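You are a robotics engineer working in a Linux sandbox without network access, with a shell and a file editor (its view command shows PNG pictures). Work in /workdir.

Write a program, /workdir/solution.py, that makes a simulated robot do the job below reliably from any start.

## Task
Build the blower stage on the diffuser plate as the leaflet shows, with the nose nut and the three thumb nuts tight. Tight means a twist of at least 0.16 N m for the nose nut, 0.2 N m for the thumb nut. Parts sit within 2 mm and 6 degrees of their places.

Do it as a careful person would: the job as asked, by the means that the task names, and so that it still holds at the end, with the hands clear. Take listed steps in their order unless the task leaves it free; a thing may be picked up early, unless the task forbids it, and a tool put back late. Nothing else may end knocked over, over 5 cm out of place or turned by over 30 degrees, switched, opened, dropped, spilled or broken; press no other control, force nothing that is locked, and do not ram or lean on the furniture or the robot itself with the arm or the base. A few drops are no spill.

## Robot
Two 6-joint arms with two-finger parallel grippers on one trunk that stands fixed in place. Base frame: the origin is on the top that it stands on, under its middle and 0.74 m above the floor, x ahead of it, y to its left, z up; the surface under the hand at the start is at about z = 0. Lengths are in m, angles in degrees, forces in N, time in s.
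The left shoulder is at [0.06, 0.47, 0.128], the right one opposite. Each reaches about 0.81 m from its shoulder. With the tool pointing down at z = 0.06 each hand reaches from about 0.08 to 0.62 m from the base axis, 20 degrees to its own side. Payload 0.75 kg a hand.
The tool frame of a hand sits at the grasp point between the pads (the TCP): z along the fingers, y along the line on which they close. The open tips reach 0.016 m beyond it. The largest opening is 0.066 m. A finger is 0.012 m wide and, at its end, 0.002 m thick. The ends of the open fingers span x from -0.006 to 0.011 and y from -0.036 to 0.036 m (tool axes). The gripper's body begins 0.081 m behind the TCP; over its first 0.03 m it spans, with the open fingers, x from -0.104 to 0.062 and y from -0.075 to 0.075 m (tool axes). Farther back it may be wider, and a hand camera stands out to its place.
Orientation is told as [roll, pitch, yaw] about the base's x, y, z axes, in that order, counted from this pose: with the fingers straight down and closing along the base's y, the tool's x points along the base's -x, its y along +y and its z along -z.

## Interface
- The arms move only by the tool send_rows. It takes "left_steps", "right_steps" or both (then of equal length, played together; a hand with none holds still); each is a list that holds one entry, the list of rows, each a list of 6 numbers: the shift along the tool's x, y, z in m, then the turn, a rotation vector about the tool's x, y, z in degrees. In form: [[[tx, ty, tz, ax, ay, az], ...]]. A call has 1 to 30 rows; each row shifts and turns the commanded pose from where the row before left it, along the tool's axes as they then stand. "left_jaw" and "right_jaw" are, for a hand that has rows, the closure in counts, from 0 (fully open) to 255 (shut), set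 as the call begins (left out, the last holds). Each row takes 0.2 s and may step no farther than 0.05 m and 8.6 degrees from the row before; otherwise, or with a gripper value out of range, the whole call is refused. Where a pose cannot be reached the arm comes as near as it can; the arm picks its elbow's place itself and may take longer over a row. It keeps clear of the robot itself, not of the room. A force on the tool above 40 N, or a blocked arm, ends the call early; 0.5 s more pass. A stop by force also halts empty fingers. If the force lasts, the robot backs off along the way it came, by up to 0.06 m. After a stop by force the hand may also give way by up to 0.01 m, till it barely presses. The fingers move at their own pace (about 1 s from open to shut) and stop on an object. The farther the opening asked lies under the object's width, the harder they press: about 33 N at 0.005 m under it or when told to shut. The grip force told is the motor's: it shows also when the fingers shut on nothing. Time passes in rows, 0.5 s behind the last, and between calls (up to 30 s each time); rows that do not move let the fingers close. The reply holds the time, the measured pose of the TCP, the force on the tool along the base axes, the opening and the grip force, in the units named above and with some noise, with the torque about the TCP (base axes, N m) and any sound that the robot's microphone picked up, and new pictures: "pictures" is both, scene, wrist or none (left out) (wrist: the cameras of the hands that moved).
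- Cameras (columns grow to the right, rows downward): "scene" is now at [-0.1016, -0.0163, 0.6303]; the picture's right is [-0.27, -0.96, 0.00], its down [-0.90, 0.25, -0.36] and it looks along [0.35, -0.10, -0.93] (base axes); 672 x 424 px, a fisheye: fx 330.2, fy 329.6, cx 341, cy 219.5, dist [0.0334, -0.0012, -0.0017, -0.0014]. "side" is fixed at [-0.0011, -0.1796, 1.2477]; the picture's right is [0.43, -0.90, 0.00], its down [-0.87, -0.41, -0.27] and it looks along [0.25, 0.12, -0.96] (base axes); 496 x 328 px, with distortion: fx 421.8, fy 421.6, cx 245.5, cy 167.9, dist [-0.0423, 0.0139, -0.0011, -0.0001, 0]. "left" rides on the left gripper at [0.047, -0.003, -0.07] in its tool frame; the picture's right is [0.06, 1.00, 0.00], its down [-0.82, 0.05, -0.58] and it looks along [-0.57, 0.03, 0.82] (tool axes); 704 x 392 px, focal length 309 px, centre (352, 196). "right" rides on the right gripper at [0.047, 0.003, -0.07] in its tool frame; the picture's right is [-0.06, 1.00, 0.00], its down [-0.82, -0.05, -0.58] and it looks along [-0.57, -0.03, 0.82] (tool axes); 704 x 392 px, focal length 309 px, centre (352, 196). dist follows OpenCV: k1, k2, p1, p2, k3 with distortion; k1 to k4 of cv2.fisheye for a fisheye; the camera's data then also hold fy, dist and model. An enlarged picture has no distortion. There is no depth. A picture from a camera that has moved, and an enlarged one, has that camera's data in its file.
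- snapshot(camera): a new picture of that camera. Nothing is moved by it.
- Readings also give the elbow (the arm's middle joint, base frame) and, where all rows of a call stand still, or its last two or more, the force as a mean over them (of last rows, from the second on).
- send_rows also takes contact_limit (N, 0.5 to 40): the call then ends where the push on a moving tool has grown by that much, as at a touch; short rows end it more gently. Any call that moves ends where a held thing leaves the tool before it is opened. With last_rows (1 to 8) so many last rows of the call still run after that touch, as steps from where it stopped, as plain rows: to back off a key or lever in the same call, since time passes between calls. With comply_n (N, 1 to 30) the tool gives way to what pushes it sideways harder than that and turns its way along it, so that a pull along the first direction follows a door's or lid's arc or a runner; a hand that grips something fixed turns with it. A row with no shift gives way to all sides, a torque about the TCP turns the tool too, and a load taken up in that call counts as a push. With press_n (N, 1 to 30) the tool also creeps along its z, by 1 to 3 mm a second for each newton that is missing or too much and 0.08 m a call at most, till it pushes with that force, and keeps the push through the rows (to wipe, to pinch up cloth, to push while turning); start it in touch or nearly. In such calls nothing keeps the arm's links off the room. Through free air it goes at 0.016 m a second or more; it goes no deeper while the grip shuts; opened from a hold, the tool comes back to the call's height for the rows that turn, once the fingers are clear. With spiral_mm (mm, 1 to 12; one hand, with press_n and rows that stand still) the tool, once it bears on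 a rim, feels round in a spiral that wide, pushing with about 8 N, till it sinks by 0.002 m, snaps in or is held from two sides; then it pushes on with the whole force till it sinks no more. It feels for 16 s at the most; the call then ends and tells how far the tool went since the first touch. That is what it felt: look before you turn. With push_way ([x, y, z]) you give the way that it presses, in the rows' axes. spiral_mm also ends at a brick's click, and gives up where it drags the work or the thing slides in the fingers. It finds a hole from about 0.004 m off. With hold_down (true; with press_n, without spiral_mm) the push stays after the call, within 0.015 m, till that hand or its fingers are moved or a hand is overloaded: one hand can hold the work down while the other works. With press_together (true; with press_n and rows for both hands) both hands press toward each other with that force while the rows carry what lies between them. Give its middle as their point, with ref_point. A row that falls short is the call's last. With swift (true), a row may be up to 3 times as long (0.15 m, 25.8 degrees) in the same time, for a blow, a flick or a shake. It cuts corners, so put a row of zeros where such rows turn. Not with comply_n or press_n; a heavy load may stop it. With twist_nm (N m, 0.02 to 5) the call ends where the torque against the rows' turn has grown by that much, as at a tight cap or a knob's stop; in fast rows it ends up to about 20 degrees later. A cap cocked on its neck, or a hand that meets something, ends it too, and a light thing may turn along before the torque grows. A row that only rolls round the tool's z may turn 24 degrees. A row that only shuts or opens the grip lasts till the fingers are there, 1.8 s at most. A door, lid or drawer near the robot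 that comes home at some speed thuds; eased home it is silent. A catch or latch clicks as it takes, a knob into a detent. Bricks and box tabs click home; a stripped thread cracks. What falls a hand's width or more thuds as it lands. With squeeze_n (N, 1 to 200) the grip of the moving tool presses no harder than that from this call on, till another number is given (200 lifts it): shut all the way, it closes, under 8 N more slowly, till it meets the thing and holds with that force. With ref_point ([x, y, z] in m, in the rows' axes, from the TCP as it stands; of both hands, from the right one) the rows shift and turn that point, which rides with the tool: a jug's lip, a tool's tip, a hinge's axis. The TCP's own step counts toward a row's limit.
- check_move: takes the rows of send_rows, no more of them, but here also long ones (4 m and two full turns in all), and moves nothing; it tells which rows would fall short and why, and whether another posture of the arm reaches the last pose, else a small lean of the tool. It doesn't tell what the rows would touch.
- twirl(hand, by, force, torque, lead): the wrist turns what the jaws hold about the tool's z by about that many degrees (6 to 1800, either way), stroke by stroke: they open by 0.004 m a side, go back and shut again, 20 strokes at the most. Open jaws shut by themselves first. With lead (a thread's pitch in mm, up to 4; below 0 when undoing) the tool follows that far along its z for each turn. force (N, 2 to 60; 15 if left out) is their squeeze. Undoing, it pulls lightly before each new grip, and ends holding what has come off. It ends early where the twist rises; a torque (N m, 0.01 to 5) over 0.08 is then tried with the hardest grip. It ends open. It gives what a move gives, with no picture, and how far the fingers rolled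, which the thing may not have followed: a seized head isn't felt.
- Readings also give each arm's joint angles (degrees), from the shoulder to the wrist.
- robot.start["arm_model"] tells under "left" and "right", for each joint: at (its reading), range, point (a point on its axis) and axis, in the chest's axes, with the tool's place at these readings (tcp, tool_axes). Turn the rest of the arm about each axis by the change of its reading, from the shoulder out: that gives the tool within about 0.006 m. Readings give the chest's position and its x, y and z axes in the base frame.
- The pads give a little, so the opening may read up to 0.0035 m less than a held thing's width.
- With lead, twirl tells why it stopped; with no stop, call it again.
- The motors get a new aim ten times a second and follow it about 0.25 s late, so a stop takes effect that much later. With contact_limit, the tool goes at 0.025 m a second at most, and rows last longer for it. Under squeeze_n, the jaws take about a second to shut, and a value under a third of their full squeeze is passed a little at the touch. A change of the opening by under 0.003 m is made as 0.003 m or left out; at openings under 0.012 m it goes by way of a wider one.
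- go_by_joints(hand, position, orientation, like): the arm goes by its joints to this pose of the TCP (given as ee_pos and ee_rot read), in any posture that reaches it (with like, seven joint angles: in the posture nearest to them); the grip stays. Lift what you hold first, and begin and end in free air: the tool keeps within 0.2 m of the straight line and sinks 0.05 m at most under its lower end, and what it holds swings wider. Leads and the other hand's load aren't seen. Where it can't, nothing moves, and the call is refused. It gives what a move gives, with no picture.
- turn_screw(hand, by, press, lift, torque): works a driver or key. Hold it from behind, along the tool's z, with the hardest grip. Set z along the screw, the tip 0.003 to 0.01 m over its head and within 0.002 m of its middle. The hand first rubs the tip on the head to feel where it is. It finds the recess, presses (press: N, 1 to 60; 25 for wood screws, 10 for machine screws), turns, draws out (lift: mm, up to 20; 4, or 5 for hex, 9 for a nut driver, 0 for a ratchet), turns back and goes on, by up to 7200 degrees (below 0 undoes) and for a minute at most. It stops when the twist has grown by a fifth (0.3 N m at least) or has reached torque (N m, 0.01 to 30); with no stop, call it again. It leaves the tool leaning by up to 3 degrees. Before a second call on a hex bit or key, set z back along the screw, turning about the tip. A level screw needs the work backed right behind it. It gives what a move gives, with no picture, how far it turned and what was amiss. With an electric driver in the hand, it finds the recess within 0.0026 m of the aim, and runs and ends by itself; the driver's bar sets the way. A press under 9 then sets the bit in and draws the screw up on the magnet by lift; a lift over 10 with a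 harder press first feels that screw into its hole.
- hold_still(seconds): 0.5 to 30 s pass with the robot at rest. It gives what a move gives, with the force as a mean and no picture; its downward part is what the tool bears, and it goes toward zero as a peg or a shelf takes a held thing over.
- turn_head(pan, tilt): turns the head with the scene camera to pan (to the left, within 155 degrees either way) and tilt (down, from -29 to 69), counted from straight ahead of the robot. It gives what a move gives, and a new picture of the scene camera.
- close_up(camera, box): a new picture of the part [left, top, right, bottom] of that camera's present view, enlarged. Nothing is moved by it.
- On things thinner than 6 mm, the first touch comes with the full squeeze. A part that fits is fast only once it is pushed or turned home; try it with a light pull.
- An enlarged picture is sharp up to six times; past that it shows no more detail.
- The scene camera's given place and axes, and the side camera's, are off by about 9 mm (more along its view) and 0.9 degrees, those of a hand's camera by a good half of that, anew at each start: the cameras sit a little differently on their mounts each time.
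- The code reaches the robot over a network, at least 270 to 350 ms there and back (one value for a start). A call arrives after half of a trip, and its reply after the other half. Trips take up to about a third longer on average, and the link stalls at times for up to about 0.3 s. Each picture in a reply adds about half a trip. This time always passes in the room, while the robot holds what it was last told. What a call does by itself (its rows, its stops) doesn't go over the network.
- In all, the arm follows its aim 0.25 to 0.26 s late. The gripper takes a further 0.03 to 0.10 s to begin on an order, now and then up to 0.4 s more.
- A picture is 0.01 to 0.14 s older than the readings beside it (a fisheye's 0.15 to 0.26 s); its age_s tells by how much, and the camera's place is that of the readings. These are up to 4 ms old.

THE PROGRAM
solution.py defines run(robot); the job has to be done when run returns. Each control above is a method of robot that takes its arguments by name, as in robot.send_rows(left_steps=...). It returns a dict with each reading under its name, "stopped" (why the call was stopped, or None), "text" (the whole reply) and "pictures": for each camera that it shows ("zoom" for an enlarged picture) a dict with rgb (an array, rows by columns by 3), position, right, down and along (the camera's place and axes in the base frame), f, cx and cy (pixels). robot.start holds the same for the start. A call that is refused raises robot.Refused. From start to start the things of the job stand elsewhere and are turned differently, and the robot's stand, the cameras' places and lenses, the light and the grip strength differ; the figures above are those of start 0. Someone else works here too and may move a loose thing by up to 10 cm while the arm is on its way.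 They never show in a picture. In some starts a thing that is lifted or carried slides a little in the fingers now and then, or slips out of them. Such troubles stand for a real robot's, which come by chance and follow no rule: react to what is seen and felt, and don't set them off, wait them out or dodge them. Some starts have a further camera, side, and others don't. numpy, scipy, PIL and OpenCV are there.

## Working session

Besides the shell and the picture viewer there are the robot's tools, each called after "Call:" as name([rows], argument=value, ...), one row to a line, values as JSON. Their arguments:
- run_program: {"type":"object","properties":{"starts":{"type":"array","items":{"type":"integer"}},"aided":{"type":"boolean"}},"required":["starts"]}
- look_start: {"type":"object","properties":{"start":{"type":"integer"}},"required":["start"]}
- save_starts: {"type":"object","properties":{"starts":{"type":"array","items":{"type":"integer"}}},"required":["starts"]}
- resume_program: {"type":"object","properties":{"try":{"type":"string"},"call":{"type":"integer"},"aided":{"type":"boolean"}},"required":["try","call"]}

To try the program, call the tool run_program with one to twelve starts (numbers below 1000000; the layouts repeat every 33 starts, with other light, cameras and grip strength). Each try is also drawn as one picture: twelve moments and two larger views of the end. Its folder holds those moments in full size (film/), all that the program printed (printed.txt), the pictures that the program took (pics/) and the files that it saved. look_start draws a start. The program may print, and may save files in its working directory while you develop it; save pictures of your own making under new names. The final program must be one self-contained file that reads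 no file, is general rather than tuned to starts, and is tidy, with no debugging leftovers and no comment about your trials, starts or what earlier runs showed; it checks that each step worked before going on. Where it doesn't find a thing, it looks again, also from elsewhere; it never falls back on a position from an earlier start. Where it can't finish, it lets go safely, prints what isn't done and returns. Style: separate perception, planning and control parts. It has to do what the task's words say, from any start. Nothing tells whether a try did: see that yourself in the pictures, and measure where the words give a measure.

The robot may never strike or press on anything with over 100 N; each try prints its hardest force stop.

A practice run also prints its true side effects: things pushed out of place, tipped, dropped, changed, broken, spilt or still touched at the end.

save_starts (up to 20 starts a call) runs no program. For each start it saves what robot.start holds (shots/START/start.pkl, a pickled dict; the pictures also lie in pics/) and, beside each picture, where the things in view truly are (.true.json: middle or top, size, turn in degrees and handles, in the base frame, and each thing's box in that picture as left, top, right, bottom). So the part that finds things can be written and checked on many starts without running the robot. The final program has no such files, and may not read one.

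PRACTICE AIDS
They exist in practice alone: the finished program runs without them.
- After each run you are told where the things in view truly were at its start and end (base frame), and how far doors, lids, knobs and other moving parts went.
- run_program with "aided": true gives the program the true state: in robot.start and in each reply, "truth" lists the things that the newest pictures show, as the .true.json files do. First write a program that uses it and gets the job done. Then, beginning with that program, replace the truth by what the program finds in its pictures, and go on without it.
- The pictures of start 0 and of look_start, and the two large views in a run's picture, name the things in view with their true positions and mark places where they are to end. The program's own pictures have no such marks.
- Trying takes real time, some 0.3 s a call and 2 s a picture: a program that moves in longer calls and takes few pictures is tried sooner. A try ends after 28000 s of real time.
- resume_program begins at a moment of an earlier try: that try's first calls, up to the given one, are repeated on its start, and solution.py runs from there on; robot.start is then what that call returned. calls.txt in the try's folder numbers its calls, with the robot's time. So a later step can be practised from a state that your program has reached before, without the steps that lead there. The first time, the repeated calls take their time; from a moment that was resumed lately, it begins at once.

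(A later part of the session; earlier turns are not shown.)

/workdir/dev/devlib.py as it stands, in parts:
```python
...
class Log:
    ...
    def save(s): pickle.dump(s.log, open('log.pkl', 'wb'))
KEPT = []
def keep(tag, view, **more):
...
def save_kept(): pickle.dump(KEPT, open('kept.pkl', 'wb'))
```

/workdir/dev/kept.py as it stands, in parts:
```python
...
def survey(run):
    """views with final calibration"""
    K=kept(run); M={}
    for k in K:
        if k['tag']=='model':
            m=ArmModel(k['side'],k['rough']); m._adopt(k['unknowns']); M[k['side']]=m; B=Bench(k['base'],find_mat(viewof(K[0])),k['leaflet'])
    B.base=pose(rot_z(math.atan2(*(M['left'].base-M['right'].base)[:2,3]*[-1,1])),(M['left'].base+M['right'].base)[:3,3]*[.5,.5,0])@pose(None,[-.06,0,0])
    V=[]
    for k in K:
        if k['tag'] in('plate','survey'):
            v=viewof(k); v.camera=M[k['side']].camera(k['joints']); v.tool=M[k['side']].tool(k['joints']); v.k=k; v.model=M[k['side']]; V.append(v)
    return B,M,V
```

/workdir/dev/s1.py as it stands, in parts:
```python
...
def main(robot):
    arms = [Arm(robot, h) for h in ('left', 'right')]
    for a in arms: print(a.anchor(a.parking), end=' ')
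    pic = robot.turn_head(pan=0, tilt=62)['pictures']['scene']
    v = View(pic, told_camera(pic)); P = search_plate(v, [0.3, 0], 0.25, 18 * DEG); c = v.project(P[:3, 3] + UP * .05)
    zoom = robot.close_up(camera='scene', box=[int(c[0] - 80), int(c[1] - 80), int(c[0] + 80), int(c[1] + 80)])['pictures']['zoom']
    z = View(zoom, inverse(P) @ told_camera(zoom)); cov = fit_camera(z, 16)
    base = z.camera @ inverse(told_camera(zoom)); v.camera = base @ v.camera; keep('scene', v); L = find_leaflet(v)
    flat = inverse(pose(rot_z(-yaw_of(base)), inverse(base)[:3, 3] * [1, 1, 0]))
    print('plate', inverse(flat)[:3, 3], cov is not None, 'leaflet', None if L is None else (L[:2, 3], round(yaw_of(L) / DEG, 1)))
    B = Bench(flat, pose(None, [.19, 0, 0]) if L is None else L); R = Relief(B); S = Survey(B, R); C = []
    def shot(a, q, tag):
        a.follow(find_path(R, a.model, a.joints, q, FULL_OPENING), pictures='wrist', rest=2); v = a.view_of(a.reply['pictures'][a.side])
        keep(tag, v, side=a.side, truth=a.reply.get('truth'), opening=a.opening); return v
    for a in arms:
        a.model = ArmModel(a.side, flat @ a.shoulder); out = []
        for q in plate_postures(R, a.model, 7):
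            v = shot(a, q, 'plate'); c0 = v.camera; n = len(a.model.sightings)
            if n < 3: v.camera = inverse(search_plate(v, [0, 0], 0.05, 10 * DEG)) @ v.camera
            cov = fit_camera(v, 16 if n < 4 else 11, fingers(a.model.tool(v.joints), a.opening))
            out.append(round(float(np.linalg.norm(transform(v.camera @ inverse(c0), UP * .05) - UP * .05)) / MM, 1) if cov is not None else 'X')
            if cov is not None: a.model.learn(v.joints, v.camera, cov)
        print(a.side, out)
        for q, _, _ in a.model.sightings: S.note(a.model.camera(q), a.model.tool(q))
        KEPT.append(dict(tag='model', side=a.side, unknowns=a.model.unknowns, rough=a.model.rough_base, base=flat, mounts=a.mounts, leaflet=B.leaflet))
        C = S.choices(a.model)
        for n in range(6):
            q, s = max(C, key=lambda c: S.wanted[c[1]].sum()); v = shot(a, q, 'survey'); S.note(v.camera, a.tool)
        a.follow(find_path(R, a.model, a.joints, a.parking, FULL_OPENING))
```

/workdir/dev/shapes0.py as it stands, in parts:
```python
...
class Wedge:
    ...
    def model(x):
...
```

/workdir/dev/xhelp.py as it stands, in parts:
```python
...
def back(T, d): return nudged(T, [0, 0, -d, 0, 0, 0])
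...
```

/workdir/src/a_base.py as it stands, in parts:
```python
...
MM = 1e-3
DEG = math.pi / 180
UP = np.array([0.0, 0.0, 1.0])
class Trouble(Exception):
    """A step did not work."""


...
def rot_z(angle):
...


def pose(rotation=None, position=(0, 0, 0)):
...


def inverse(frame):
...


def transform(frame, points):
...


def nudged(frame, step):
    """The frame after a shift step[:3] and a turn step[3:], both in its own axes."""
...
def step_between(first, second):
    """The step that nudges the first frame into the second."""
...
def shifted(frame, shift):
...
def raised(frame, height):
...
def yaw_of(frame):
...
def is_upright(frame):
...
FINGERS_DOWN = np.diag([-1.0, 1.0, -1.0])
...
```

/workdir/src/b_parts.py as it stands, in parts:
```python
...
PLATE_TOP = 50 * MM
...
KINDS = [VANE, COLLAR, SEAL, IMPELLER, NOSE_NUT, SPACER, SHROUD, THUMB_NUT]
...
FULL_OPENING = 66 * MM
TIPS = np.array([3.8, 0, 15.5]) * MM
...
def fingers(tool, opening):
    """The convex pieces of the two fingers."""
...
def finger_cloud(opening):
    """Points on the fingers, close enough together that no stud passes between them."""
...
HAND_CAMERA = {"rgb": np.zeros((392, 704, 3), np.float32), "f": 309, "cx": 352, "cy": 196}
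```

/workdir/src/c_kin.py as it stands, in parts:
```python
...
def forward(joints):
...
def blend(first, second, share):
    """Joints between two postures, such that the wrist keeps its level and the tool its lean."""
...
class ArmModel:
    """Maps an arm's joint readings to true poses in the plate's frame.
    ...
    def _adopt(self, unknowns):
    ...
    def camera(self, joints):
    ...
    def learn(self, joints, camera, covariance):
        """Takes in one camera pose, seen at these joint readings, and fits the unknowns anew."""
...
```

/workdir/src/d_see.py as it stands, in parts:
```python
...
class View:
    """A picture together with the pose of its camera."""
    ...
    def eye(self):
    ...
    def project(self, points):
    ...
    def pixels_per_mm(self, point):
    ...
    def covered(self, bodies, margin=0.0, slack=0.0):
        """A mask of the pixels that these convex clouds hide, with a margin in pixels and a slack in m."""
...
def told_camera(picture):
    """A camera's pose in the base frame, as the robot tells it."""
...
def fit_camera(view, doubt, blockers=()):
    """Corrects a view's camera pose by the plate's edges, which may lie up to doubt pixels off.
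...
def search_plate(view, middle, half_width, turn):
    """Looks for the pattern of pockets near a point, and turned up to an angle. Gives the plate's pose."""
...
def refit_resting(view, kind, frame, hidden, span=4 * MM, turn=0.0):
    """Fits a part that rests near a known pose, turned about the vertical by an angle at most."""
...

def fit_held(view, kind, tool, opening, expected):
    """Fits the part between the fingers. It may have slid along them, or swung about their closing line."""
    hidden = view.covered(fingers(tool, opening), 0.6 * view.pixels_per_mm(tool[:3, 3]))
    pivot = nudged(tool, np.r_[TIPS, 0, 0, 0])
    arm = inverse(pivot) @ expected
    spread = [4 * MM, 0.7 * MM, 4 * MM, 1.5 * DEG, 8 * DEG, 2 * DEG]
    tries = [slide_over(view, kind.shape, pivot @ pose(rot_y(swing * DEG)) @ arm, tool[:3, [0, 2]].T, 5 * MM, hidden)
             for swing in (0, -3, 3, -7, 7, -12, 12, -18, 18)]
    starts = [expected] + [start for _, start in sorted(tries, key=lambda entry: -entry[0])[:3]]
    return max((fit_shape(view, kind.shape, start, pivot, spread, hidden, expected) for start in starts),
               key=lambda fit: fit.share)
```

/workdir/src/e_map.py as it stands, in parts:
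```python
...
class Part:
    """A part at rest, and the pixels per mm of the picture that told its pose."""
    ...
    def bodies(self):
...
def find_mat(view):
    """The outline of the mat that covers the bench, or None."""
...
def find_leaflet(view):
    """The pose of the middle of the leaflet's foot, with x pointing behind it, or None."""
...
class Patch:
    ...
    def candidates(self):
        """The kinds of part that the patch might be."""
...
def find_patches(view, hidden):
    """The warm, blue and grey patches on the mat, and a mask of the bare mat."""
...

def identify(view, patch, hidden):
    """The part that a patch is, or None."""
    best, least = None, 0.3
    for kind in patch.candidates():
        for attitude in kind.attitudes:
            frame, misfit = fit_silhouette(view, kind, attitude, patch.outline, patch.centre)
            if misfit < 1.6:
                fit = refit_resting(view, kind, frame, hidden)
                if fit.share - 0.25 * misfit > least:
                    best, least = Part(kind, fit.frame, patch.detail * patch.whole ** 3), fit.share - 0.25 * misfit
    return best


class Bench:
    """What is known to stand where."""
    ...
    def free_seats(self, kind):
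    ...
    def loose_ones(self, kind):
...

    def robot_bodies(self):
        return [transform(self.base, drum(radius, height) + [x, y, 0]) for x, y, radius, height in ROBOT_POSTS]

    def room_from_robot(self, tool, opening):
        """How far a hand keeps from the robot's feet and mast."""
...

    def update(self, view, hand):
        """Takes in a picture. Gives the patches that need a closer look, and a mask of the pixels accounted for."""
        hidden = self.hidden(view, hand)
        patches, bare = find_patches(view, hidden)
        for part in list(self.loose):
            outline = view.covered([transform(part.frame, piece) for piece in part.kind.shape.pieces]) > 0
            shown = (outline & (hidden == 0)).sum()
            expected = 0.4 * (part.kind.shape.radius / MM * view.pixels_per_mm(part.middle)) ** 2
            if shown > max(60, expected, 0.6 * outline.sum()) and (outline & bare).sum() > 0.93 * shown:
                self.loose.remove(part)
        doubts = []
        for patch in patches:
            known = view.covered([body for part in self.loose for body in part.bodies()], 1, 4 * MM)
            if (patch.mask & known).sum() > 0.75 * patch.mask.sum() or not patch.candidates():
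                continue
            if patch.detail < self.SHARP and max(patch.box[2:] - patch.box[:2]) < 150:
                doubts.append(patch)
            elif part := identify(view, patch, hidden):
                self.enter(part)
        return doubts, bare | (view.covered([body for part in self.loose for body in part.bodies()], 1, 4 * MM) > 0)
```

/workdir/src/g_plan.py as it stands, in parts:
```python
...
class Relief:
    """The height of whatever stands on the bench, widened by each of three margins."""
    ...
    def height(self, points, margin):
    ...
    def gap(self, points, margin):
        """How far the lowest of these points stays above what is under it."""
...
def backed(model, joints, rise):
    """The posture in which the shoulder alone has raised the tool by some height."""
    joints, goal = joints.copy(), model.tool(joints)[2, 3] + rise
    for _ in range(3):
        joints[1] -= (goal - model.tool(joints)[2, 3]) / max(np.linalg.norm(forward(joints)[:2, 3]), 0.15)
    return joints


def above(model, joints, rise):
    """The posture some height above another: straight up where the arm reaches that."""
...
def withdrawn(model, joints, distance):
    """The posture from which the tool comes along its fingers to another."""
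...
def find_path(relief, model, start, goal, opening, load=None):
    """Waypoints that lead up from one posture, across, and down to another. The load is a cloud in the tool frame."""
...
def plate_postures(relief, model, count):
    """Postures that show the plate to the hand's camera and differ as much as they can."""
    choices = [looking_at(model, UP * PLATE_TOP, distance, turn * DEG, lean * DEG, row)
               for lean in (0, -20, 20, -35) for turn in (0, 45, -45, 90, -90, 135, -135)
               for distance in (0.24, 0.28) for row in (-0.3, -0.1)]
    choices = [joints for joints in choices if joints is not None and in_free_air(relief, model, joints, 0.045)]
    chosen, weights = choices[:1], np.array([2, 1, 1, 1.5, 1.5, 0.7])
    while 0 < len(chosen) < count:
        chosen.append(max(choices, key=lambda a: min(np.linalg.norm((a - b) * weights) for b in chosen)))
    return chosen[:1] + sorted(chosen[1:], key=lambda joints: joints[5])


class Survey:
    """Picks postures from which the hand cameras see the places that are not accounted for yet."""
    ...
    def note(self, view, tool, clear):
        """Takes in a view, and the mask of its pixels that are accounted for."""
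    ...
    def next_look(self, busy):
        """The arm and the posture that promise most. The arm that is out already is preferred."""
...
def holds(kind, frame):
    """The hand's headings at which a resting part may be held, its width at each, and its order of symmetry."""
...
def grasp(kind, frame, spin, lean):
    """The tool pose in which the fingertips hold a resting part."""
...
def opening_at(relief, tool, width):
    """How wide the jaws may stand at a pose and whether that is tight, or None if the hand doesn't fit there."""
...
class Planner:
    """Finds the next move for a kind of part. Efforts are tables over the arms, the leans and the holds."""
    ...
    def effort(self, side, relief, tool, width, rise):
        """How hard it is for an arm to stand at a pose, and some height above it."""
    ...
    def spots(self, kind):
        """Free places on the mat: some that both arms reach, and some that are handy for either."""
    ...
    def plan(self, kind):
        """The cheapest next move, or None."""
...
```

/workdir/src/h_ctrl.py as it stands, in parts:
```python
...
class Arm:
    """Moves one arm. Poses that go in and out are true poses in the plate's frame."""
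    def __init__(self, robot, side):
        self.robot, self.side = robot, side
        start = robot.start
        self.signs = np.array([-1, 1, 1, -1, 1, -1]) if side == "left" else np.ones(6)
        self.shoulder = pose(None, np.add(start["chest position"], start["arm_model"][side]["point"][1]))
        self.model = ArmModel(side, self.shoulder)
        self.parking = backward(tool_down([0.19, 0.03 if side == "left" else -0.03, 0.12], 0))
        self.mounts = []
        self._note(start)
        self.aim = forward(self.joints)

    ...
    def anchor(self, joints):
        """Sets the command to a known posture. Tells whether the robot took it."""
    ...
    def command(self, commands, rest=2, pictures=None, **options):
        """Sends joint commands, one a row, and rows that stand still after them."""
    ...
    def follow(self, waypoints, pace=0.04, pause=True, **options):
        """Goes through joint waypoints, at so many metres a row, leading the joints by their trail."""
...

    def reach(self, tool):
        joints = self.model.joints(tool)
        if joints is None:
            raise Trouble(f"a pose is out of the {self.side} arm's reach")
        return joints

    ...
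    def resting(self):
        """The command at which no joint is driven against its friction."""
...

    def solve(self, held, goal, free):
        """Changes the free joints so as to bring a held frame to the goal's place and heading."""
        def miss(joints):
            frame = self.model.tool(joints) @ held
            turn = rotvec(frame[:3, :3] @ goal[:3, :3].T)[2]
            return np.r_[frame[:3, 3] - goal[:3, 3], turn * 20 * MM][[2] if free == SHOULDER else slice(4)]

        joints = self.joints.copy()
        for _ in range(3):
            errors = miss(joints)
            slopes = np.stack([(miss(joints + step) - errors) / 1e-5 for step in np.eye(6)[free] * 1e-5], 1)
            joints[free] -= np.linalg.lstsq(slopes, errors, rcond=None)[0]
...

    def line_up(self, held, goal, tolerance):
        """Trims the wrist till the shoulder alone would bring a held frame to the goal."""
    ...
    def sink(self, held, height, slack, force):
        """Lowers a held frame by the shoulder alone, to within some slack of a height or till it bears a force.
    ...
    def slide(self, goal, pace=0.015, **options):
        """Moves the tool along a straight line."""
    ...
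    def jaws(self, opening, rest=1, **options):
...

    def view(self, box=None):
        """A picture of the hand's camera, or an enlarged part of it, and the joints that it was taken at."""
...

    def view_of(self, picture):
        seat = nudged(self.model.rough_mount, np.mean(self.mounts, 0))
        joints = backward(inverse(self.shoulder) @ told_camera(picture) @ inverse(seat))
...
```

```bash
cd /workdir; cat > src/j_job.py <<'E'


# ======================================================================================
# Control: the job.
# ======================================================================================

class Eyes:
    """Takes the pictures, and keeps the map and the arms' models up to date with them."""

    def __init__(self, robot, arms):
        self.robot, self.arms, self.bench = robot, arms, None

    def find_bench(self):
        """Finds the plate, the mat and the leaflet with the head's camera."""
        for pan, tilt in ((0, 62), (12, 68), (-12, 55), (0, 48), (25, 60), (-25, 66)):
            picture = self.robot.turn_head(pan=pan, tilt=tilt)["pictures"]["scene"]
            view = View(picture, told_camera(picture))
            plate = search_plate(view, [0.3, 0], 0.25, 18 * DEG)
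            middle = np.clip(view.project(raised(plate, PLATE_TOP)[:3, 3]), 80, view.size - 81).astype(int)
            box = np.r_[middle - 80, middle + 80].tolist()
            picture = self.robot.close_up(camera="scene", box=box)["pictures"]["zoom"]
            close = View(picture, inverse(plate) @ told_camera(picture))
            if fit_camera(close, 16) is None:
                continue
            base = close.camera @ inverse(told_camera(picture))
            view.camera = base @ view.camera
            mat, leaflet = find_mat(view), find_leaflet(view)
            if mat is not None and leaflet is not None:
                level = inverse(pose(rot_z(-yaw_of(base)), inverse(base)[:3, 3] * [1, 1, 0]))
                self.bench = Bench(level, mat, leaflet)
                return self.bench
        raise Trouble("the plate, the mat or the leaflet was not found")

    def hand_in(self, arm, view, load=None):
        """What the hand and its load cover."""
        tool = arm.model.tool(view.joints)
        return fingers(tool, arm.opening) + (Part(load[0], tool @ load[1]).bodies() if load else [])

    def sight_plate(self, arm, view, load=None):
        """Improves the arm's model by a picture that shows the plate. Tells whether it did."""
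        known = len(arm.model.sightings)
        blockers = self.hand_in(arm, view, load) + [body for part in self.bench.seated for body in part.bodies()]
        if known < 3:
            view.camera = inverse(search_plate(view, [0, 0], 0.05, 10 * DEG)) @ view.camera
        covariance = fit_camera(view, 16 if known < 4 else 11, blockers)
        if covariance is not None:
            arm.model.learn(view.joints, view.camera, covariance)
        view.camera = arm.model.camera(view.joints)
        return covariance is not None

    def close_up(self, arm, corners, margin):
        """An enlarged picture of the part of the hand camera's view that holds these pixels."""
        size = np.array(HAND_CAMERA["rgb"].shape[1::-1])
        low, high = corners.min(0) - margin, corners.max(0) + margin
        half = np.clip(((high - low) / size).max(), 0.2, 1) * size / 2
        middle = np.clip((low + high) / 2, half, size - half)
        return arm.view(np.r_[middle - half, middle + half])

    def close_up_of(self, arm, kind, frame):
        view = View(HAND_CAMERA, arm.model.camera(arm.joints))
        return self.close_up(arm, view.project(transform(frame, kind.shape.hull)), 22)

    def scan(self, arm, view):
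        """Enters what a picture shows in the map. Gives a mask of the pixels that are accounted for."""
        hand = self.hand_in(arm, view)
        doubts, clear = self.bench.update(view, hand)
        for patch in sorted(doubts, key=lambda patch: -patch.detail)[:10]:
            if not self.bench.explains(view, patch):
                self.bench.update(self.close_up(arm, patch.box.reshape(2, 2), 16), hand)
        return clear | self.bench.mask_of_parts(view)

    def confirm(self, arm, view, part):
        """Checks that a part still lies where the map has it, and sharpens its pose."""
        self.scan(arm, view)
        if part not in self.bench.loose:
            raise Trouble(f"the {part.kind.name} is no longer where it was", part.middle)
        round_part = holds(part.kind, part.frame)[1] > 3
        fit = refit_resting(view, part.kind, part.frame, view.covered(self.hand_in(arm, view), 3), 6 * MM,
                            0 if round_part else 8 * DEG)
        if fit.share < 0.3:
            self.bench.loose.remove(part)
            raise Trouble(f"the {part.kind.name} was not made out from close by", part.middle)
        part.frame = pose(part.frame[:3, :3], fit.frame[:3, 3]) if round_part else fit.frame

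    def measure_held(self, arm, kind, held):
        """Where the part sits in the hand."""
        view = self.close_up_of(arm, kind, arm.tool @ held)
        tool = arm.model.tool(view.joints)
        fit = fit_held(view, kind, tool, arm.opening, tool @ held)
        if fit.share < 0.25:
            raise Trouble(f"the {kind.name} was not made out in the fingers")
        return inverse(tool) @ fit.frame

    def is_seated(self, arm, view, kind, seat):
        fit = refit_resting(view, kind, seat, view.covered(self.hand_in(arm, view), 3), 2 * MM)
        return fit.share > 0.25 and np.linalg.norm(fit.frame[:3, 3] - seat[:3, 3]) < 2.5 * MM


class Job:
    """Builds the stage, one move after another."""

    OFFSETS = np.array([(0, 0, 0), (1, 0, 0), (-1, 0, 0), (0, 1, 0), (0, -1, 0), (0, 0, 0), (1.3, 1.3, 0),
                        (-1.3, -1.3, 0), (1.3, -1.3, 0), (-1.3, 1.3, 0)]) * MM

    def __init__(self, robot):
        self.arms = {side: Arm(robot, side) for side in ("left", "right")}
        self.eyes = Eyes(robot, self.arms)
        self.bench = self.busy = self.load = self.hint = None
        self.shunned = []

    @property
    def models(self):
        return {side: arm.model for side, arm in self.arms.items()}

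    def path(self, arm, goal):
        cloud = self.load and transform(self.load[1], self.load[0].shape.hull)
        path = find_path(Relief(self.bench), arm.model, arm.joints, goal, round(arm.opening, 3), cloud)
        if path is None:
            raise Trouble(f"no free way was found for the {arm.side} arm")
        return path

    def travel(self, arm, goal, **options):
        arm.follow(self.path(arm, goal), **options)

    def look_from(self, arm, goal):
        self.travel(arm, goal, pictures="wrist")
        return arm.last_view()

    def call(self, side):
        """Parks the arm that is out, unless it is the one that is called for."""
        if self.busy not in (None, side):
            self.travel(self.arms[self.busy], self.arms[self.busy].parking, rest=0)
        self.busy = side
        return self.arms.get(side)

    # ---- Finding out where things are

    def get_bearings(self):
        for arm in self.arms.values():
            if not any(arm.anchor(arm.parking) for _ in range(3)):
                raise Trouble(f"the {arm.side} arm could not be drawn back")
        self.bench = self.eyes.find_bench()
        for side, arm in self.arms.items():
            arm.model = ArmModel(side, self.bench.base @ arm.shoulder)
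            postures = plate_postures(Relief(self.bench), self.call(side).model, 12)
            for joints in sorted(postures[:7], key=lambda q: (q is not postures[0], q[5])) + postures[7:]:
                if len(arm.model.sightings) < 7:
                    self.eyes.sight_plate(arm, self.look_from(arm, joints))
            if len(arm.model.sightings) < 4:
                raise Trouble(f"the {side} hand's camera did not make out the plate")
        left, right = (model.base[:3, 3] * [1, 1, 0] for model in self.models.values())
        middle = pose(rot_z(math.atan2(right[0] - left[0], left[1] - right[1])), (left + right) / 2)
        self.bench.base = middle @ pose(None, -self.arms["left"].shoulder[:3, 3] * [1, 0, 0])

    def search(self, kinds, looks):
        """Looks over the mat till there is a part for each free seat of these kinds."""
        survey = Survey(self.bench, self.models, self.hint)
        self.hint = None
        for _ in range(looks):
            if not any(self.bench.lacks(kind) for kind in kinds):
                return
            side, joints = survey.next_look(self.busy)
            arm = self.call(side)
            if arm.opening < FULL_OPENING - 3 * MM:
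                arm.jaws(FULL_OPENING)
            view = self.look_from(arm, joints)
            survey.note(view, arm.tool, self.eyes.scan(arm, view))

    # ---- Moving parts

    def pick(self, arm, move):
        part, kind = move.part, move.part.kind

        def stance():
            tool = grasp(kind, part.frame, move.spin, move.lean)
            fit = opening_at(Relief(self.bench, part), tool, move.width)
            if fit is None:
                raise Trouble(f"there is no room for the fingers at the {kind.name}")
            return tool, fit[0]

        tool, opening = stance()
        depth = max(body[:, 2].max() for body in part.bodies()) - transform(tool, TIPS)[2]
        approach = withdrawn(arm.model, arm.reach(tool), depth + 25 * MM)
        arm.jaws(opening)
        if self.bench.room_from_robot(tool, opening) < 40 * MM:
            if not arm.can_follow(self.path(arm, approach) + [arm.reach(raised(tool, -2 * MM))]):
                self.shunned.append((arm.side, tool, np.inf))
                return
        self.eyes.confirm(arm, self.look_from(arm, approach), part)
        self.shunned.append((arm.side, tool, 3.0))
        tool, narrower = stance()
        if narrower < opening:
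            arm.jaws(narrower)
        arm.slide(raised(tool, 4 * MM), rest=0)
        arm.line_up(np.eye(4), tool, 1 * MM)
        if arm.sink(np.eye(4), tool[2, 3], 1.2 * MM, 4) > tool[2, 3] + 3 * MM:
            raise Trouble(f"a finger landed on something at the {kind.name}")
        arm.relax()
        arm.jaws(0)
        if not -5 * MM < arm.opening - move.width < 2.5 * MM:
            raise Trouble(f"the fingers missed the {kind.name}", part.middle)
        held = inverse(arm.tool) @ part.frame
        held[1, 3] -= transform(held, UP * kind.tips)[1] - 0.3 * MM
        self.bench.loose.remove(part)
        self.load = kind, held
        self.shunned.pop()
        arm.follow([above(arm.model, arm.joints, 25 * MM)], 0.015, rest=0)

    def let_go(self, arm, width, **options):
        """Opens the fingers a little and draws them back."""
        arm.relax()
        self.load = None
        fit = opening_at(Relief(self.bench), arm.tool, width)
        arm.jaws(fit[0] if fit else width + 8 * MM)
        arm.follow([withdrawn(arm.model, arm.joints, 45 * MM)], 0.015, **options)

    def set_down(self, arm, goal, tool):
        """Sets the part in the hand down on the mat, with the hand in the attitude of a given pose."""
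        kind, held = self.load
        middle = UP * kind.shape.height / 2
        tool = shifted(tool, transform(goal, middle) - transform(tool @ held, middle))
        tool = raised(tool, -transform(tool @ held, kind.shape.hull)[:, 2].min())
        self.travel(arm, backed(arm.model, arm.reach(tool), 15 * MM), rest=0)
        arm.sink(np.eye(4), tool[2, 3] - 2 * MM, 1 * MM, 3)
        self.let_go(arm, arm.opening + 2 * MM, rest=0)
        self.bench.enter(Part(kind, goal))

    def enter(self, arm, seat, top):
        """Brings the part in the hand onto whatever it has to slide over or into, which begins at some height."""
        kind, held = self.load
        depth = min(top - seat[2, 3], 3.5 * MM if kind.thread else 6 * MM)
        for offset in self.OFFSETS:
            arm.sink(held, top + 6 * MM, 1.5 * MM, 3)
            arm.line_up(held, shifted(seat, offset + UP * (top - seat[2, 3] - MM)), 0.45 * MM)
            if arm.sink(held, top - 6.5 * MM, 1.5 * MM, 7) < top - depth / 2:
                return
            arm.follow([backed(arm.model, arm.joints, 13 * MM)], rest=1)
            held = self.eyes.measure_held(arm, kind, held)
            self.load = kind, held
        raise Trouble(f"the {kind.name} did not go in")

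    def insert(self, arm, seat):
        kind = self.load[0]

        def hover():
            entry = raised(seat, kind.entries[0] - seat[2, 3])
            return backed(arm.model, arm.reach(entry @ inverse(self.load[1])), 19 * MM)

        self.eyes.sight_plate(arm, self.look_from(arm, hover()), self.load)
        self.load = kind, self.eyes.measure_held(arm, *self.load)
        if abs(hover() - arm.joints).max() > 2 * DEG:
            arm.follow([hover()], rest=0)
        for top in kind.entries:
            self.enter(arm, seat, top)
        held = self.load[1]
        if kind.thread:
            self.screw(arm, seat)
        else:
            if (arm.tool @ held)[2, 3] > seat[2, 3] + 8 * MM:
                arm.slide(raised(seat, 5 * MM) @ inverse(held), 6 * MM, rest=0)
            if arm.sink(held, seat[2, 3] - 3 * MM, 1 * MM, 4) > seat[2, 3] + 3 * MM:
                raise Trouble(f"the {kind.name} stuck on its way down")
        self.let_go(arm, kind.width, pictures="wrist")
        if not self.eyes.is_seated(arm, arm.last_view(), kind, seat):
            print(f"The {kind.name} was not made out in its seat.")
        self.bench.seated.append(Part(kind, seat))

    def screw(self, arm, seat):
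        raise NotImplementedError

    def carry_out(self, move):
        arm = self.call(move.side)
        self.pick(arm, move)
        if self.load is None:
            return
        if move.seats:
            self.shunned.append((arm.side, move.put, 4.0))
            self.insert(arm, move.goal)
            self.shunned.pop()
        else:
            if not move.part.upright:
                self.load = self.load[0], self.eyes.measure_held(arm, *self.load)
            self.set_down(arm, move.goal, move.put)

    def recover(self, trouble):
        """Gets the hand clear after a trouble, with nothing in it."""
        arm = self.arms[self.busy]
        self.hint = trouble.place
        if self.load and arm.opening < 4 * MM:
            self.load, self.hint = None, arm.tool[:3, 3]
        if self.load:
            arm.follow([above(arm.model, arm.joints, 25 * MM)], 0.015, rest=0)
            self.set_down(arm, *Planner(self.bench, self.models, []).unloading(arm.side, *self.load))
        elif Relief(self.bench).gap(transform(arm.tool, finger_cloud(round(arm.opening, 3))), Relief.WIDE) < 20 * MM:
            self.let_go(arm, arm.opening + 2 * MM, rest=0)

    def fit_all(self, kind):
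        troubles = 0
        for _ in range(25 * len(kind.seats)):
            if not self.bench.free_seats(kind):
                return
            try:
                if not self.bench.loose_ones(kind):
                    self.search([kind], 40)
                move = Planner(self.bench, self.models, self.shunned).plan(kind)
                if move is None:
                    raise Trouble(f"no {kind.name} was found that can be taken")
                self.carry_out(move)
            except Trouble as trouble:
                troubles += 1
                if troubles > 6 + len(kind.seats):
                    raise
                self.recover(trouble)
        raise Trouble(f"the {kind.name} could not be brought to its seat")

    def build(self):
        self.get_bearings()
        self.search(KINDS, 40)
        for kind in KINDS:
            self.fit_all(kind)
        self.call(None)
E
python3 - <<'E'
import re
a=open('/workdir/src/a_base.py').read()
a=a.replace('''    """A step did not work."""
''','''    """A step did not work. The place, if there is one, is where a part was lost sight of."""

    def __init__(self, message, place=None):
        super().__init__(message)
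        self.place = place
''')
open('/workdir/src/a_base.py','w').write(a)
e=open('/workdir/src/e_map.py').read()
e=e.replace('''    def robot_bodies(self):''','''    def lacks(self, kind):
        return len(self.loose_ones(kind)) < len(self.free_seats(kind))

    def robot_bodies(self):''')
e=e[:e.index('    def update(self, view, hand):')]+'''    def mask_of_parts(self, view):
        return view.covered([body for part in self.loose for body in part.bodies()], 1, 4 * MM) > 0

    def explains(self, view, patch):
        return (patch.mask & self.mask_of_parts(view)).sum() > 0.75 * patch.mask.sum()

    def update(self, view, hand):
        """Takes in a picture. Gives the patches that need a closer look, and a mask of the bare mat."""
        hidden = self.hidden(view, hand)
        patches, bare = find_patches(view, hidden)
        for part in list(self.loose):
            outline = view.covered([transform(part.frame, piece) for piece in part.kind.shape.pieces]) > 0
            shown = (outline & (hidden == 0)).sum()
            expected = 0.4 * (part.kind.shape.radius / MM * view.pixels_per_mm(part.middle)) ** 2
            if shown > max(60, expected, 0.6 * outline.sum()) and (outline & bare).sum() > 0.93 * shown:
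                self.loose.remove(part)
        doubts = []
        for patch in patches:
            if not patch.candidates() or self.explains(view, patch):
                continue
            if patch.detail < self.SHARP and max(patch.box[2:] - patch.box[:2]) < 150:
                doubts.append(patch)
            elif part := identify(view, patch, hidden):
                self.enter(part)
        return doubts, bare
'''
open('/workdir/src/e_map.py','w').write(e)
g=open('/workdir/src/g_plan.py').read()
g=g.replace("    return chosen[:1] + sorted(chosen[1:], key=lambda joints: joints[5])","    return chosen")
g+='''
    def unloading(self, side, kind, held):
        """Where an arm can set down what it holds: the part's pose there, and the tool's."""
        upright = is_upright(FINGERS_DOWN @ held[:3, :3]) or abs(held[2, 2]) > 0.7
        frames = [pose(rot_z(yaw), spot) @ kind.attitudes[0 if upright else -1]
                  for spot in self.spots(kind) for yaw in np.arange(0, 360, 30) * DEG]
        frame = min(frames, key=lambda frame: self.effort(side, self.relief, frame @ inverse(held), kind.width, 0))
        return frame, frame @ inverse(held)
'''
g=g.replace("is_upright(FINGERS_DOWN @ held[:3, :3]) or abs(held[2, 2]) > 0.7","held[2, 2] < -0.7")
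open('/workdir/src/g_plan.py','w').write(g)
h=open('/workdir/src/h_ctrl.py').read()
h=h.replace('''    def reach(self, tool):''','''    def can_follow(self, waypoints):
        """Whether the robot would let the arm go through these joint waypoints."""
        stops = [self.joints, *waypoints]
        poses = [self.aim] + [forward(blend(a, b, (k + 1) / (28 // len(waypoints))))
                              for a, b in zip(stops, stops[1:]) for k in range(28 // len(waypoints))]
        rows = [(step_between(a, b) / [1, 1, 1, DEG, DEG, DEG]).tolist() for a, b in zip(poses, poses[1:])]
        return "fall short" not in self.robot.check_move(**{self.side + "_steps": [rows]})["text"]

    def reach(self, tool):''')
h=h.replace('''    def solve(self, held, goal, free):''','''    def relax(self):
        self.command([self.resting()], rest=0)

    def solve(self, held, goal, free):''')
h=h[:h.index('    def view(self, box=None):')]+'''    def view(self, box):
        """An enlarged picture of a part of the hand camera's view."""
        return self._view(self.robot.close_up(camera=self.side, box=[int(b) for b in box])["pictures"]["zoom"])

    def last_view(self):
        """The picture that came with the last move."""
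        return self._view(self.reply["pictures"][self.side])

    def _view(self, picture):
'''+h[h.index("        seat = nudged(self.model.rough_mount"):]
open('/workdir/src/h_ctrl.py','w').write(h)
E
cat > dev/wrap.py <<'E'

# ---- dev logging wrappers
import time as _time
LINES = []
def say(*a):
    LINES.append(f"{ROBOT.clock():6.0f} #{len(ROBOT.log) - 1} " + ' '.join(str(x) for x in a))
def rel(A, B): return (step_between(A, B) / ([MM] * 3 + [DEG] * 3)).round(1)
def _clock(s):
    for n, k, r in reversed(s.log):
        if isinstance(r, dict) and 'clock' in r: return r['clock']
Log.clock = _clock
def hook(cls, name, after=None, before=None):
    f = getattr(cls, name)
    def g(*a, **k):
        if before: before(*a, **k)
        r = f(*a, **k)
        if after: after(r, *a, **k)
        return r
    setattr(cls, name, g)
def ghook(name, after):
    f = globals()[name]
    def g(*a, **k):
        r = f(*a, **k); after(r, *a, **k); return r
    globals()[name] = g
def pstate(parts): return [(KINDS.index(p.kind), p.frame.copy(), p.detail) for p in parts]
def state(j):
    return dict(base=j.bench.base, mat=j.bench.mat, leaflet=j.bench.leaflet, loose=pstate(j.bench.loose), seated=pstate(j.bench.seated), busy=j.busy,
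                load=j.load and (KINDS.index(j.load[0]), j.load[1]), call=len(ROBOT.log) - 1,
                arms={s: dict(rough=a.model.rough_base, unknowns=a.model.unknowns, sightings=list(a.model.sightings), mounts=list(a.mounts), aim=a.aim, shoulder=a.shoulder) for s, a in j.arms.items()})
STATES = []
def checkpoint(j, tag): STATES.append((tag, state(j)))
def _kv(v, arm, picture):
    keep('view', v, side=arm.side, opening=arm.opening, call=len(ROBOT.log) - 1, tool=arm.model.tool(v.joints), state=len(STATES), loose=pstate(JOB.bench.loose), load=JOB.load and (KINDS.index(JOB.load[0]), JOB.load[1])); v.k = KEPT[-1]
hook(Arm, '_view', _kv)
def _fit(tag):
    def f(r, view, kind, *a, **k):
        if hasattr(view, 'k'): view.k.setdefault('fits', []).append((tag, KINDS.index(kind), r.frame, r.share))
        LAST[tag] = r
    return f
LAST = {}
ghook('refit_resting', _fit('rest')); ghook('fit_held', _fit('held'))
ghook('identify', lambda r, view, patch, hidden: say('  id', patch.colour, f'{patch.detail:.1f}', (patch.spot[:2] / MM).round(), r and (r.kind.name, r.upright), 'v', len(KEPT) - 1))
hook(Eyes, 'sight_plate', lambda r, e, arm, view, load=None: load and say('  sight', r, r and rel(arm.model.sightings[-1][1], LAST['c0'])[:3], r and rel(arm.model.sightings[-1][1], view.camera)[:3]), lambda e, arm, view, load=None: LAST.update(c0=view.camera))
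hook(Eyes, 'confirm', lambda r, e, arm, view, part: say('  confirm', round(LAST['rest'].share, 2), rel(LAST['p0'], part.frame), 'v', len(KEPT) - 1), lambda e, arm, view, part: LAST.update(p0=part.frame))
hook(Eyes, 'measure_held', lambda r, e, arm, kind, held: say('  held', round(LAST['held'].share, 2), rel(held, r), 'v', len(KEPT) - 1))
hook(Eyes, 'is_seated', lambda r, e, arm, view, kind, seat: say('  seated', r, round(LAST['rest'].share, 2), rel(seat, LAST['rest'].frame), 'v', len(KEPT) - 1))
def _co(j, m):
    checkpoint(j, m.part.kind.name); say('MOVE', len(STATES) - 1, m.part.kind.name, m.side, 'lean', round(m.lean / DEG), 'spin', round(m.spin / DEG), 'w', round(m.width / MM), 'from', (m.part.frame[:2, 3] / MM).round(), 'to', (m.goal[:3, 3] / MM).round(), 'cost', round(m.cost, 1))
hook(Job, 'carry_out', None, _co)
hook(Job, 'enter', None, lambda j, arm, seat, top: LAST.update(goal=raised(seat, top - seat[2, 3])))
def _sink(r, arm, held, height, slack, force):
    if force > 3.5 and JOB.load: say('  sink', LAST['s0'][:3], '->', rel(LAST['goal'], arm.tool @ held), 'aim', round((height - LAST['goal'][2, 3]) / MM, 1))
hook(Arm, 'sink', _sink, lambda arm, held, *a: LAST.update(s0=rel(LAST.get('goal', np.eye(4)), arm.tool @ held)))
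hook(Job, 'pick', lambda r, j, arm, m: say('  picked', j.load and round(arm.opening / MM, 1)))
hook(Job, 'search', lambda r, j, kinds, n: say('searched', [len(j.bench.loose_ones(k)) for k in KINDS]), lambda j, kinds, n: checkpoint(j, 'search'))
def _tr(j, t): say('TROUBLE', t); print(LINES[-1][:200])
hook(Job, 'recover', None, _tr)
def dump():
    ROBOT.save(); pickle.dump(STATES, open('states.pkl', 'wb')); open('lines.txt', 'w').write('\n'.join(LINES) + '\n')
    for k in KEPT: k['rgb'] = cv2.imencode('.jpg', k['rgb'], [cv2.IMWRITE_JPEG_QUALITY, 97, cv2.IMWRITE_JPEG_SAMPLING_FACTOR, cv2.IMWRITE_JPEG_SAMPLING_FACTOR_444])[1]
    save_kept()
def restore(robot, S):
    r = robot.hold_still(seconds=0.5); robot.start = dict(r, pictures={}, arm_model={s: dict(point=[0, a['shoulder'][:3, 3] - r['chest position']]) for s, a in S['arms'].items()})
    j = Job(robot); j.bench = j.eyes.bench = Bench(S['base'], S['mat'], S['leaflet']); j.busy = S['busy']; j.load = S['load'] and (KINDS[S['load'][0]], S['load'][1])
    j.bench.loose, j.bench.seated = ([Part(KINDS[k], f, d) for k, f, d in S[n]] for n in ('loose', 'seated'))
    for s, a in j.arms.items():
        A = S['arms'][s]; a.model = ArmModel(s, A['rough']); a.model._adopt(A['unknowns']); a.model.sightings = A['sightings']; a.mounts = A['mounts']; a.aim = A['aim']
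    return j
def run(robot):
    global ROBOT, JOB
    ROBOT = Log(robot); t0 = _time.time()
    try:
        JOB = restore(ROBOT, RESUME) if 'RESUME' in globals() else Job(ROBOT)
        main(JOB)
    except Exception:
        import traceback; say(traceback.format_exc()); print(traceback.format_exc()[-600:])
    finally:
        print('clock', ROBOT.clock(), 'calls', len(ROBOT.log), 'pics', len(KEPT), 'real', round(_time.time() - t0), 'cpu', round(_time.process_time()), 'seated', JOB.bench and len(JOB.bench.seated)); dump()
E
cat > dev/m_a.py <<'E'
def main(j):
    j.get_bearings(); j.search(KINDS, 40)
    for kind in KINDS[:4]: j.fit_all(kind)
    checkpoint(j, 'end')
E
sed -i "s/^def kept(run): return \(.*\)$/def kept(run):\n    K=\1\n    for k in K:\n        if 'rgb' in k and k['rgb'].ndim<3: k['rgb']=cv2.imdecode(k['rgb'],1)\n    return K/" dev/kept.py
./build.sh dev/devlib.py dev/wrap.py dev/m_a.py && (nohup python3 dev/plancheck.py $(seq 2 32) > /tmp/plan.txt 2>&1 &) ; echo ok
```

```text
ok
```

Call:
run_program(starts=[0,13,18,22])

```text
start 0: the program ran to its end; ended at 866 s after 434 calls; force stops 0; side effects: none; picture: runs/027_start0/film.png
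truly, at the start (base frame, m): diffuser vane middle [0.275, 0.259, 0.011], turned 97.0 degrees; diffuser vane middle [0.163, -0.071, 0.011], turned 149.0 degrees; diffuser vane middle [0.205, 0.182, 0.011], turned 92.0 degrees; diffuser vane middle [0.257, 0.445, 0.011], turned -103.0 degrees; diffuser vane middle [0.059, 0.068, 0.011], turned -85.0 degrees; diffuser vane middle [0.218, 0.232, 0.011], turned -6.0 degrees; diffuser vane middle [0.209, 0.397, 0.011], turned 137.0 degrees; diffuser vane middle [0.436, -0.143, 0.011], turned -77.0 degrees; diffuser vane middle [0.086, 0.226, 0.011], turned -164.0 degrees; shaft collar middle [0.102, 0.343, 0.005], turned -175.0 degrees; labyrinth seal middle [0.381, 0.28, 0.006], turned 106.0 degrees; stage impeller middle [0.505, 0.375, 0.023], turned 130.0 degrees; inlet shroud middle [0.397, -0.417, 0.023], turned -137.0 degrees; spacer sleeve middle [0.158, -0.174, 0.008], turned 70.0 degrees; spacer sleeve middle [0.087, -0.3, 0.008], turned -27.0 degrees; spacer sleeve middle [0.45, -0.068, 0.008], turned -170.0 degrees
truly, at the end (base frame, m): diffuser vane middle [0.278, -0.051, 0.055], turned -65.0 degrees; diffuser vane middle [0.253, -0.018, 0.055], turned -105.0 degrees; diffuser vane middle [0.37, -0.002, 0.055], turned 55.0 degrees; diffuser vane middle [0.254, 0.023, 0.055], turned -145.0 degrees; diffuser vane middle [0.355, -0.04, 0.055], turned 15.0 degrees; diffuser vane middle [0.323, 0.059, 0.055], turned 135.0 degrees; diffuser vane middle [0.282, 0.054, 0.055], turned 175.0 degrees; diffuser vane middle [0.318, -0.06, 0.055], turned -25.0 degrees; diffuser vane middle [0.358, 0.037, 0.055], turned 95.0 degrees; shaft collar middle [0.31, 0.0, 0.041], turned 60.0 degrees; labyrinth seal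 middle [0.31, 0.0, 0.038], turned 51.0 degrees; stage impeller middle [0.31, 0.001, 0.069], turned -80.0 degrees; inlet shroud middle [0.397, -0.417, 0.023], turned -137.0 degrees; spacer sleeve middle [0.158, -0.174, 0.008], turned 70.0 degrees; spacer sleeve middle [0.087, -0.3, 0.008], turned -27.0 degrees; spacer sleeve middle [0.45, -0.068, 0.008], turned -170.0 degrees
   628 #280 TROUBLE the diffuser vane was not made out from close by
   810 #401 TROUBLE the impeller stuck on its way down
clock 865.5 calls 435 pics 125 real 1365 cpu 40 seated 12

start 13: the program ran to its end; ended at 699 s after 350 calls; force stops 0; side effects: none; picture: runs/027_start13/film.png
truly, at the start (base frame, m): diffuser vane middle [0.229, 0.143, 0.011], turned -37.0 degrees; diffuser vane middle [0.228, 0.415, 0.011], turned 173.0 degrees; diffuser vane middle [0.144, -0.057, 0.011], turned 98.0 degrees; diffuser vane middle [0.171, 0.236, 0.011], turned -103.0 degrees; diffuser vane middle [0.273, 0.252, 0.011], turned -71.0 degrees; diffuser vane middle [0.363, 0.222, 0.011], turned 56.0 degrees; diffuser vane middle [0.214, 0.233, 0.011], turned -116.0 degrees; diffuser vane middle [0.151, 0.336, 0.011], turned -102.0 degrees; diffuser vane middle [0.381, 0.276, 0.011], turned -77.0 degrees; shaft collar middle [0.501, 0.418, 0.005], turned -80.0 degrees; labyrinth seal middle [0.371, 0.354, 0.006], turned -121.0 degrees; stage impeller middle [0.604, 0.263, 0.023], turned -166.0 degrees; inlet shroud middle [0.481, -0.411, 0.023], turned -114.0 degrees; spacer sleeve middle [0.331, -0.139, 0.008], turned 160.0 degrees; spacer sleeve middle [0.28, -0.264, 0.008], turned 58.0 degrees; spacer sleeve middle [0.376, -0.146, 0.008], turned -78.0 degrees
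truly, at the end (base frame, m): diffuser vane middle [0.354, -0.041, 0.055], turned 15.0 degrees; diffuser vane middle [0.37, -0.003, 0.055], turned 55.0 degrees; diffuser vane middle [0.278, -0.051, 0.055], turned -65.0 degrees; diffuser vane middle [0.253, -0.019, 0.055], turned -105.0 degrees; diffuser vane middle [0.282, 0.054, 0.055], turned 175.0 degrees; diffuser vane middle [0.358, 0.037, 0.055], turned 95.0 degrees; diffuser vane middle [0.323, 0.059, 0.055], turned 135.0 degrees; diffuser vane middle [0.318, -0.06, 0.055], turned -25.0 degrees; diffuser vane middle [0.254, 0.023, 0.055], turned -145.0 degrees; shaft collar middle [0.31, -0.001, 0.041], turned 127.0 degrees; labyrinth seal middle [0.31, 0.0, 0.038], turned 119.0 degrees; stage impeller middle [0.31, 0.0, 0.069], turned -46.0 degrees; inlet shroud middle [0.481, -0.411, 0.023], turned -114.0 degrees; spacer sleeve middle [0.331, -0.139, 0.008], turned 160.0 degrees; spacer sleeve middle [0.28, -0.264, 0.008], turned 58.0 degrees; spacer sleeve middle [0.376, -0.146, 0.008], turned -78.0 degrees
clock 698.9 calls 351 pics 112 real 1086 cpu 16 seated 12

start 18: the program ran to its end; ended at 577 s after 317 calls; force stops 0; side effects: none; picture: runs/027_start18/film.png
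truly, at the start (base frame, m): diffuser vane middle [0.147, 0.243, 0.011], turned 29.0 degrees; diffuser vane middle [0.16, 0.175, 0.011], turned -157.0 degrees; diffuser vane middle [0.221, 0.43, 0.011], turned -155.0 degrees; diffuser vane middle [0.198, 0.505, 0.011], turned -120.0 degrees; diffuser vane middle [0.278, 0.664, 0.011], turned -179.0 degrees; diffuser vane middle [0.096, 0.314, 0.011], turned 67.0 degrees; diffuser vane middle [0.115, 0.154, 0.011], turned -81.0 degrees; diffuser vane middle [0.446, 0.116, 0.011], turned 100.0 degrees; diffuser vane middle [0.371, 0.593, 0.011], turned -141.0 degrees; shaft collar middle [0.337, 0.492, 0.005], turned -97.0 degrees; labyrinth seal middle [0.323, 0.393, 0.006], turned 150.0 degrees; stage impeller middle [0.523, 0.477, 0.023], turned 24.0 degrees; inlet shroud middle [0.476, -0.243, 0.023], turned -8.0 degrees; spacer sleeve middle [0.222, -0.178, 0.008], turned -34.0 degrees; spacer sleeve middle [0.229, -0.105, 0.008], turned 59.0 degrees; nose nut middle [0.315, 0.31, 0.011], turned 21.0 degrees
truly, at the end (base frame, m): diffuser vane middle [0.354, 0.059, 0.055], turned 15.0 degrees; diffuser vane middle [0.282, 0.153, 0.055], turned 175.0 degrees; diffuser vane middle [0.253, 0.082, 0.055], turned -105.0 degrees; diffuser vane middle [0.254, 0.123, 0.055], turned -144.0 degrees; diffuser vane middle [0.357, 0.137, 0.055], turned 95.0 degrees; diffuser vane middle [0.323, 0.159, 0.055], turned 135.0 degrees; diffuser vane middle [0.318, 0.04, 0.055], turned -25.0 degrees; diffuser vane middle [0.278, 0.049, 0.055], turned -65.0 degrees; diffuser vane middle [0.37, 0.098, 0.055], turned 55.0 degrees; labyrinth seal middle [0.31, 0.1, 0.038], turned 89.0 degrees; stage impeller middle [0.31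, 0.1, 0.069], turned -44.0 degrees; inlet shroud middle [0.476, -0.243, 0.023], turned -8.0 degrees; spacer sleeve middle [0.222, -0.178, 0.008], turned -34.0 degrees; spacer sleeve middle [0.465, 0.16, 0.008], turned -169.0 degrees; nose nut middle [0.315, 0.31, 0.011], turned 21.0 degrees; thumb nut middle [0.283, -0.19, 0.008], turned 57.0 degrees
clock 576.4 calls 318 pics 87 real 919 cpu 19 seated 12

start 22: the program ran to its end; ended at 645 s after 372 calls; force stops 0; side effects: none; picture: runs/027_start22/film.png
truly, at the start (base frame, m): diffuser vane middle [0.202, 0.222, 0.011], turned 4.0 degrees; diffuser vane middle [0.387, 0.369, 0.011], turned 100.0 degrees; diffuser vane middle [0.38, 0.501, 0.011], turned -57.0 degrees; diffuser vane middle [0.331, 0.44, 0.011], turned 151.0 degrees; diffuser vane middle [0.359, 0.309, 0.011], turned 8.0 degrees; diffuser vane middle [0.121, 0.137, 0.011], turned -22.0 degrees; diffuser vane middle [0.47, 0.273, 0.011], turned -149.0 degrees; diffuser vane middle [0.46, 0.074, 0.011], turned -168.0 degrees; diffuser vane middle [0.236, 0.312, 0.011], turned -161.0 degrees; shaft collar middle [0.303, 0.277, 0.005], turned -63.0 degrees; labyrinth seal middle [0.135, 0.352, 0.006], turned -147.0 degrees; stage impeller middle [0.461, 0.45, 0.023], turned -14.0 degrees; inlet shroud middle [0.218, -0.323, 0.023], turned 178.0 degrees; spacer sleeve middle [0.26, 0.262, 0.008], turned -39.0 degrees; spacer sleeve middle [0.066, 0.023, 0.008], turned 3.0 degrees; spacer sleeve middle [0.341, -0.087, 0.008], turned -106.0 degrees
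truly, at the end (base frame, m): diffuser vane middle [0.355, 0.059, 0.055], turned 15.0 degrees; diffuser vane middle [0.358, 0.136, 0.055], turned 95.0 degrees; diffuser vane middle [0.282, 0.154, 0.055], turned 175.0 degrees; diffuser vane middle [0.318, 0.04, 0.055], turned -25.0 degrees; diffuser vane middle [0.323, 0.159, 0.055], turned 135.0 degrees; diffuser vane middle [0.278, 0.049, 0.055], turned -65.0 degrees; diffuser vane middle [0.255, 0.123, 0.055], turned -145.0 degrees; diffuser vane middle [0.37, 0.097, 0.055], turned 55.0 degrees; diffuser vane middle [0.252, 0.082, 0.055], turned -105.0 degrees; shaft collar middle [0.31, 0.1, 0.041], turned 177.0 degrees; labyrinth seal middle [0.31, 0.1, 0.038], turned -147.0 degrees; stage impeller middle [0.31, 0.1, 0.069], turned -74.0 degrees; inlet shroud middle [0.218, -0.323, 0.023], turned 178.0 degrees; spacer sleeve middle [0.26, 0.262, 0.008], turned -39.0 degrees; spacer sleeve middle [0.066, 0.023, 0.008], turned 3.0 degrees; spacer sleeve middle [0.341, -0.087, 0.008], turned -106.0 degrees
clock 644.9 calls 373 pics 96 real 1040 cpu 17 seated 12
```

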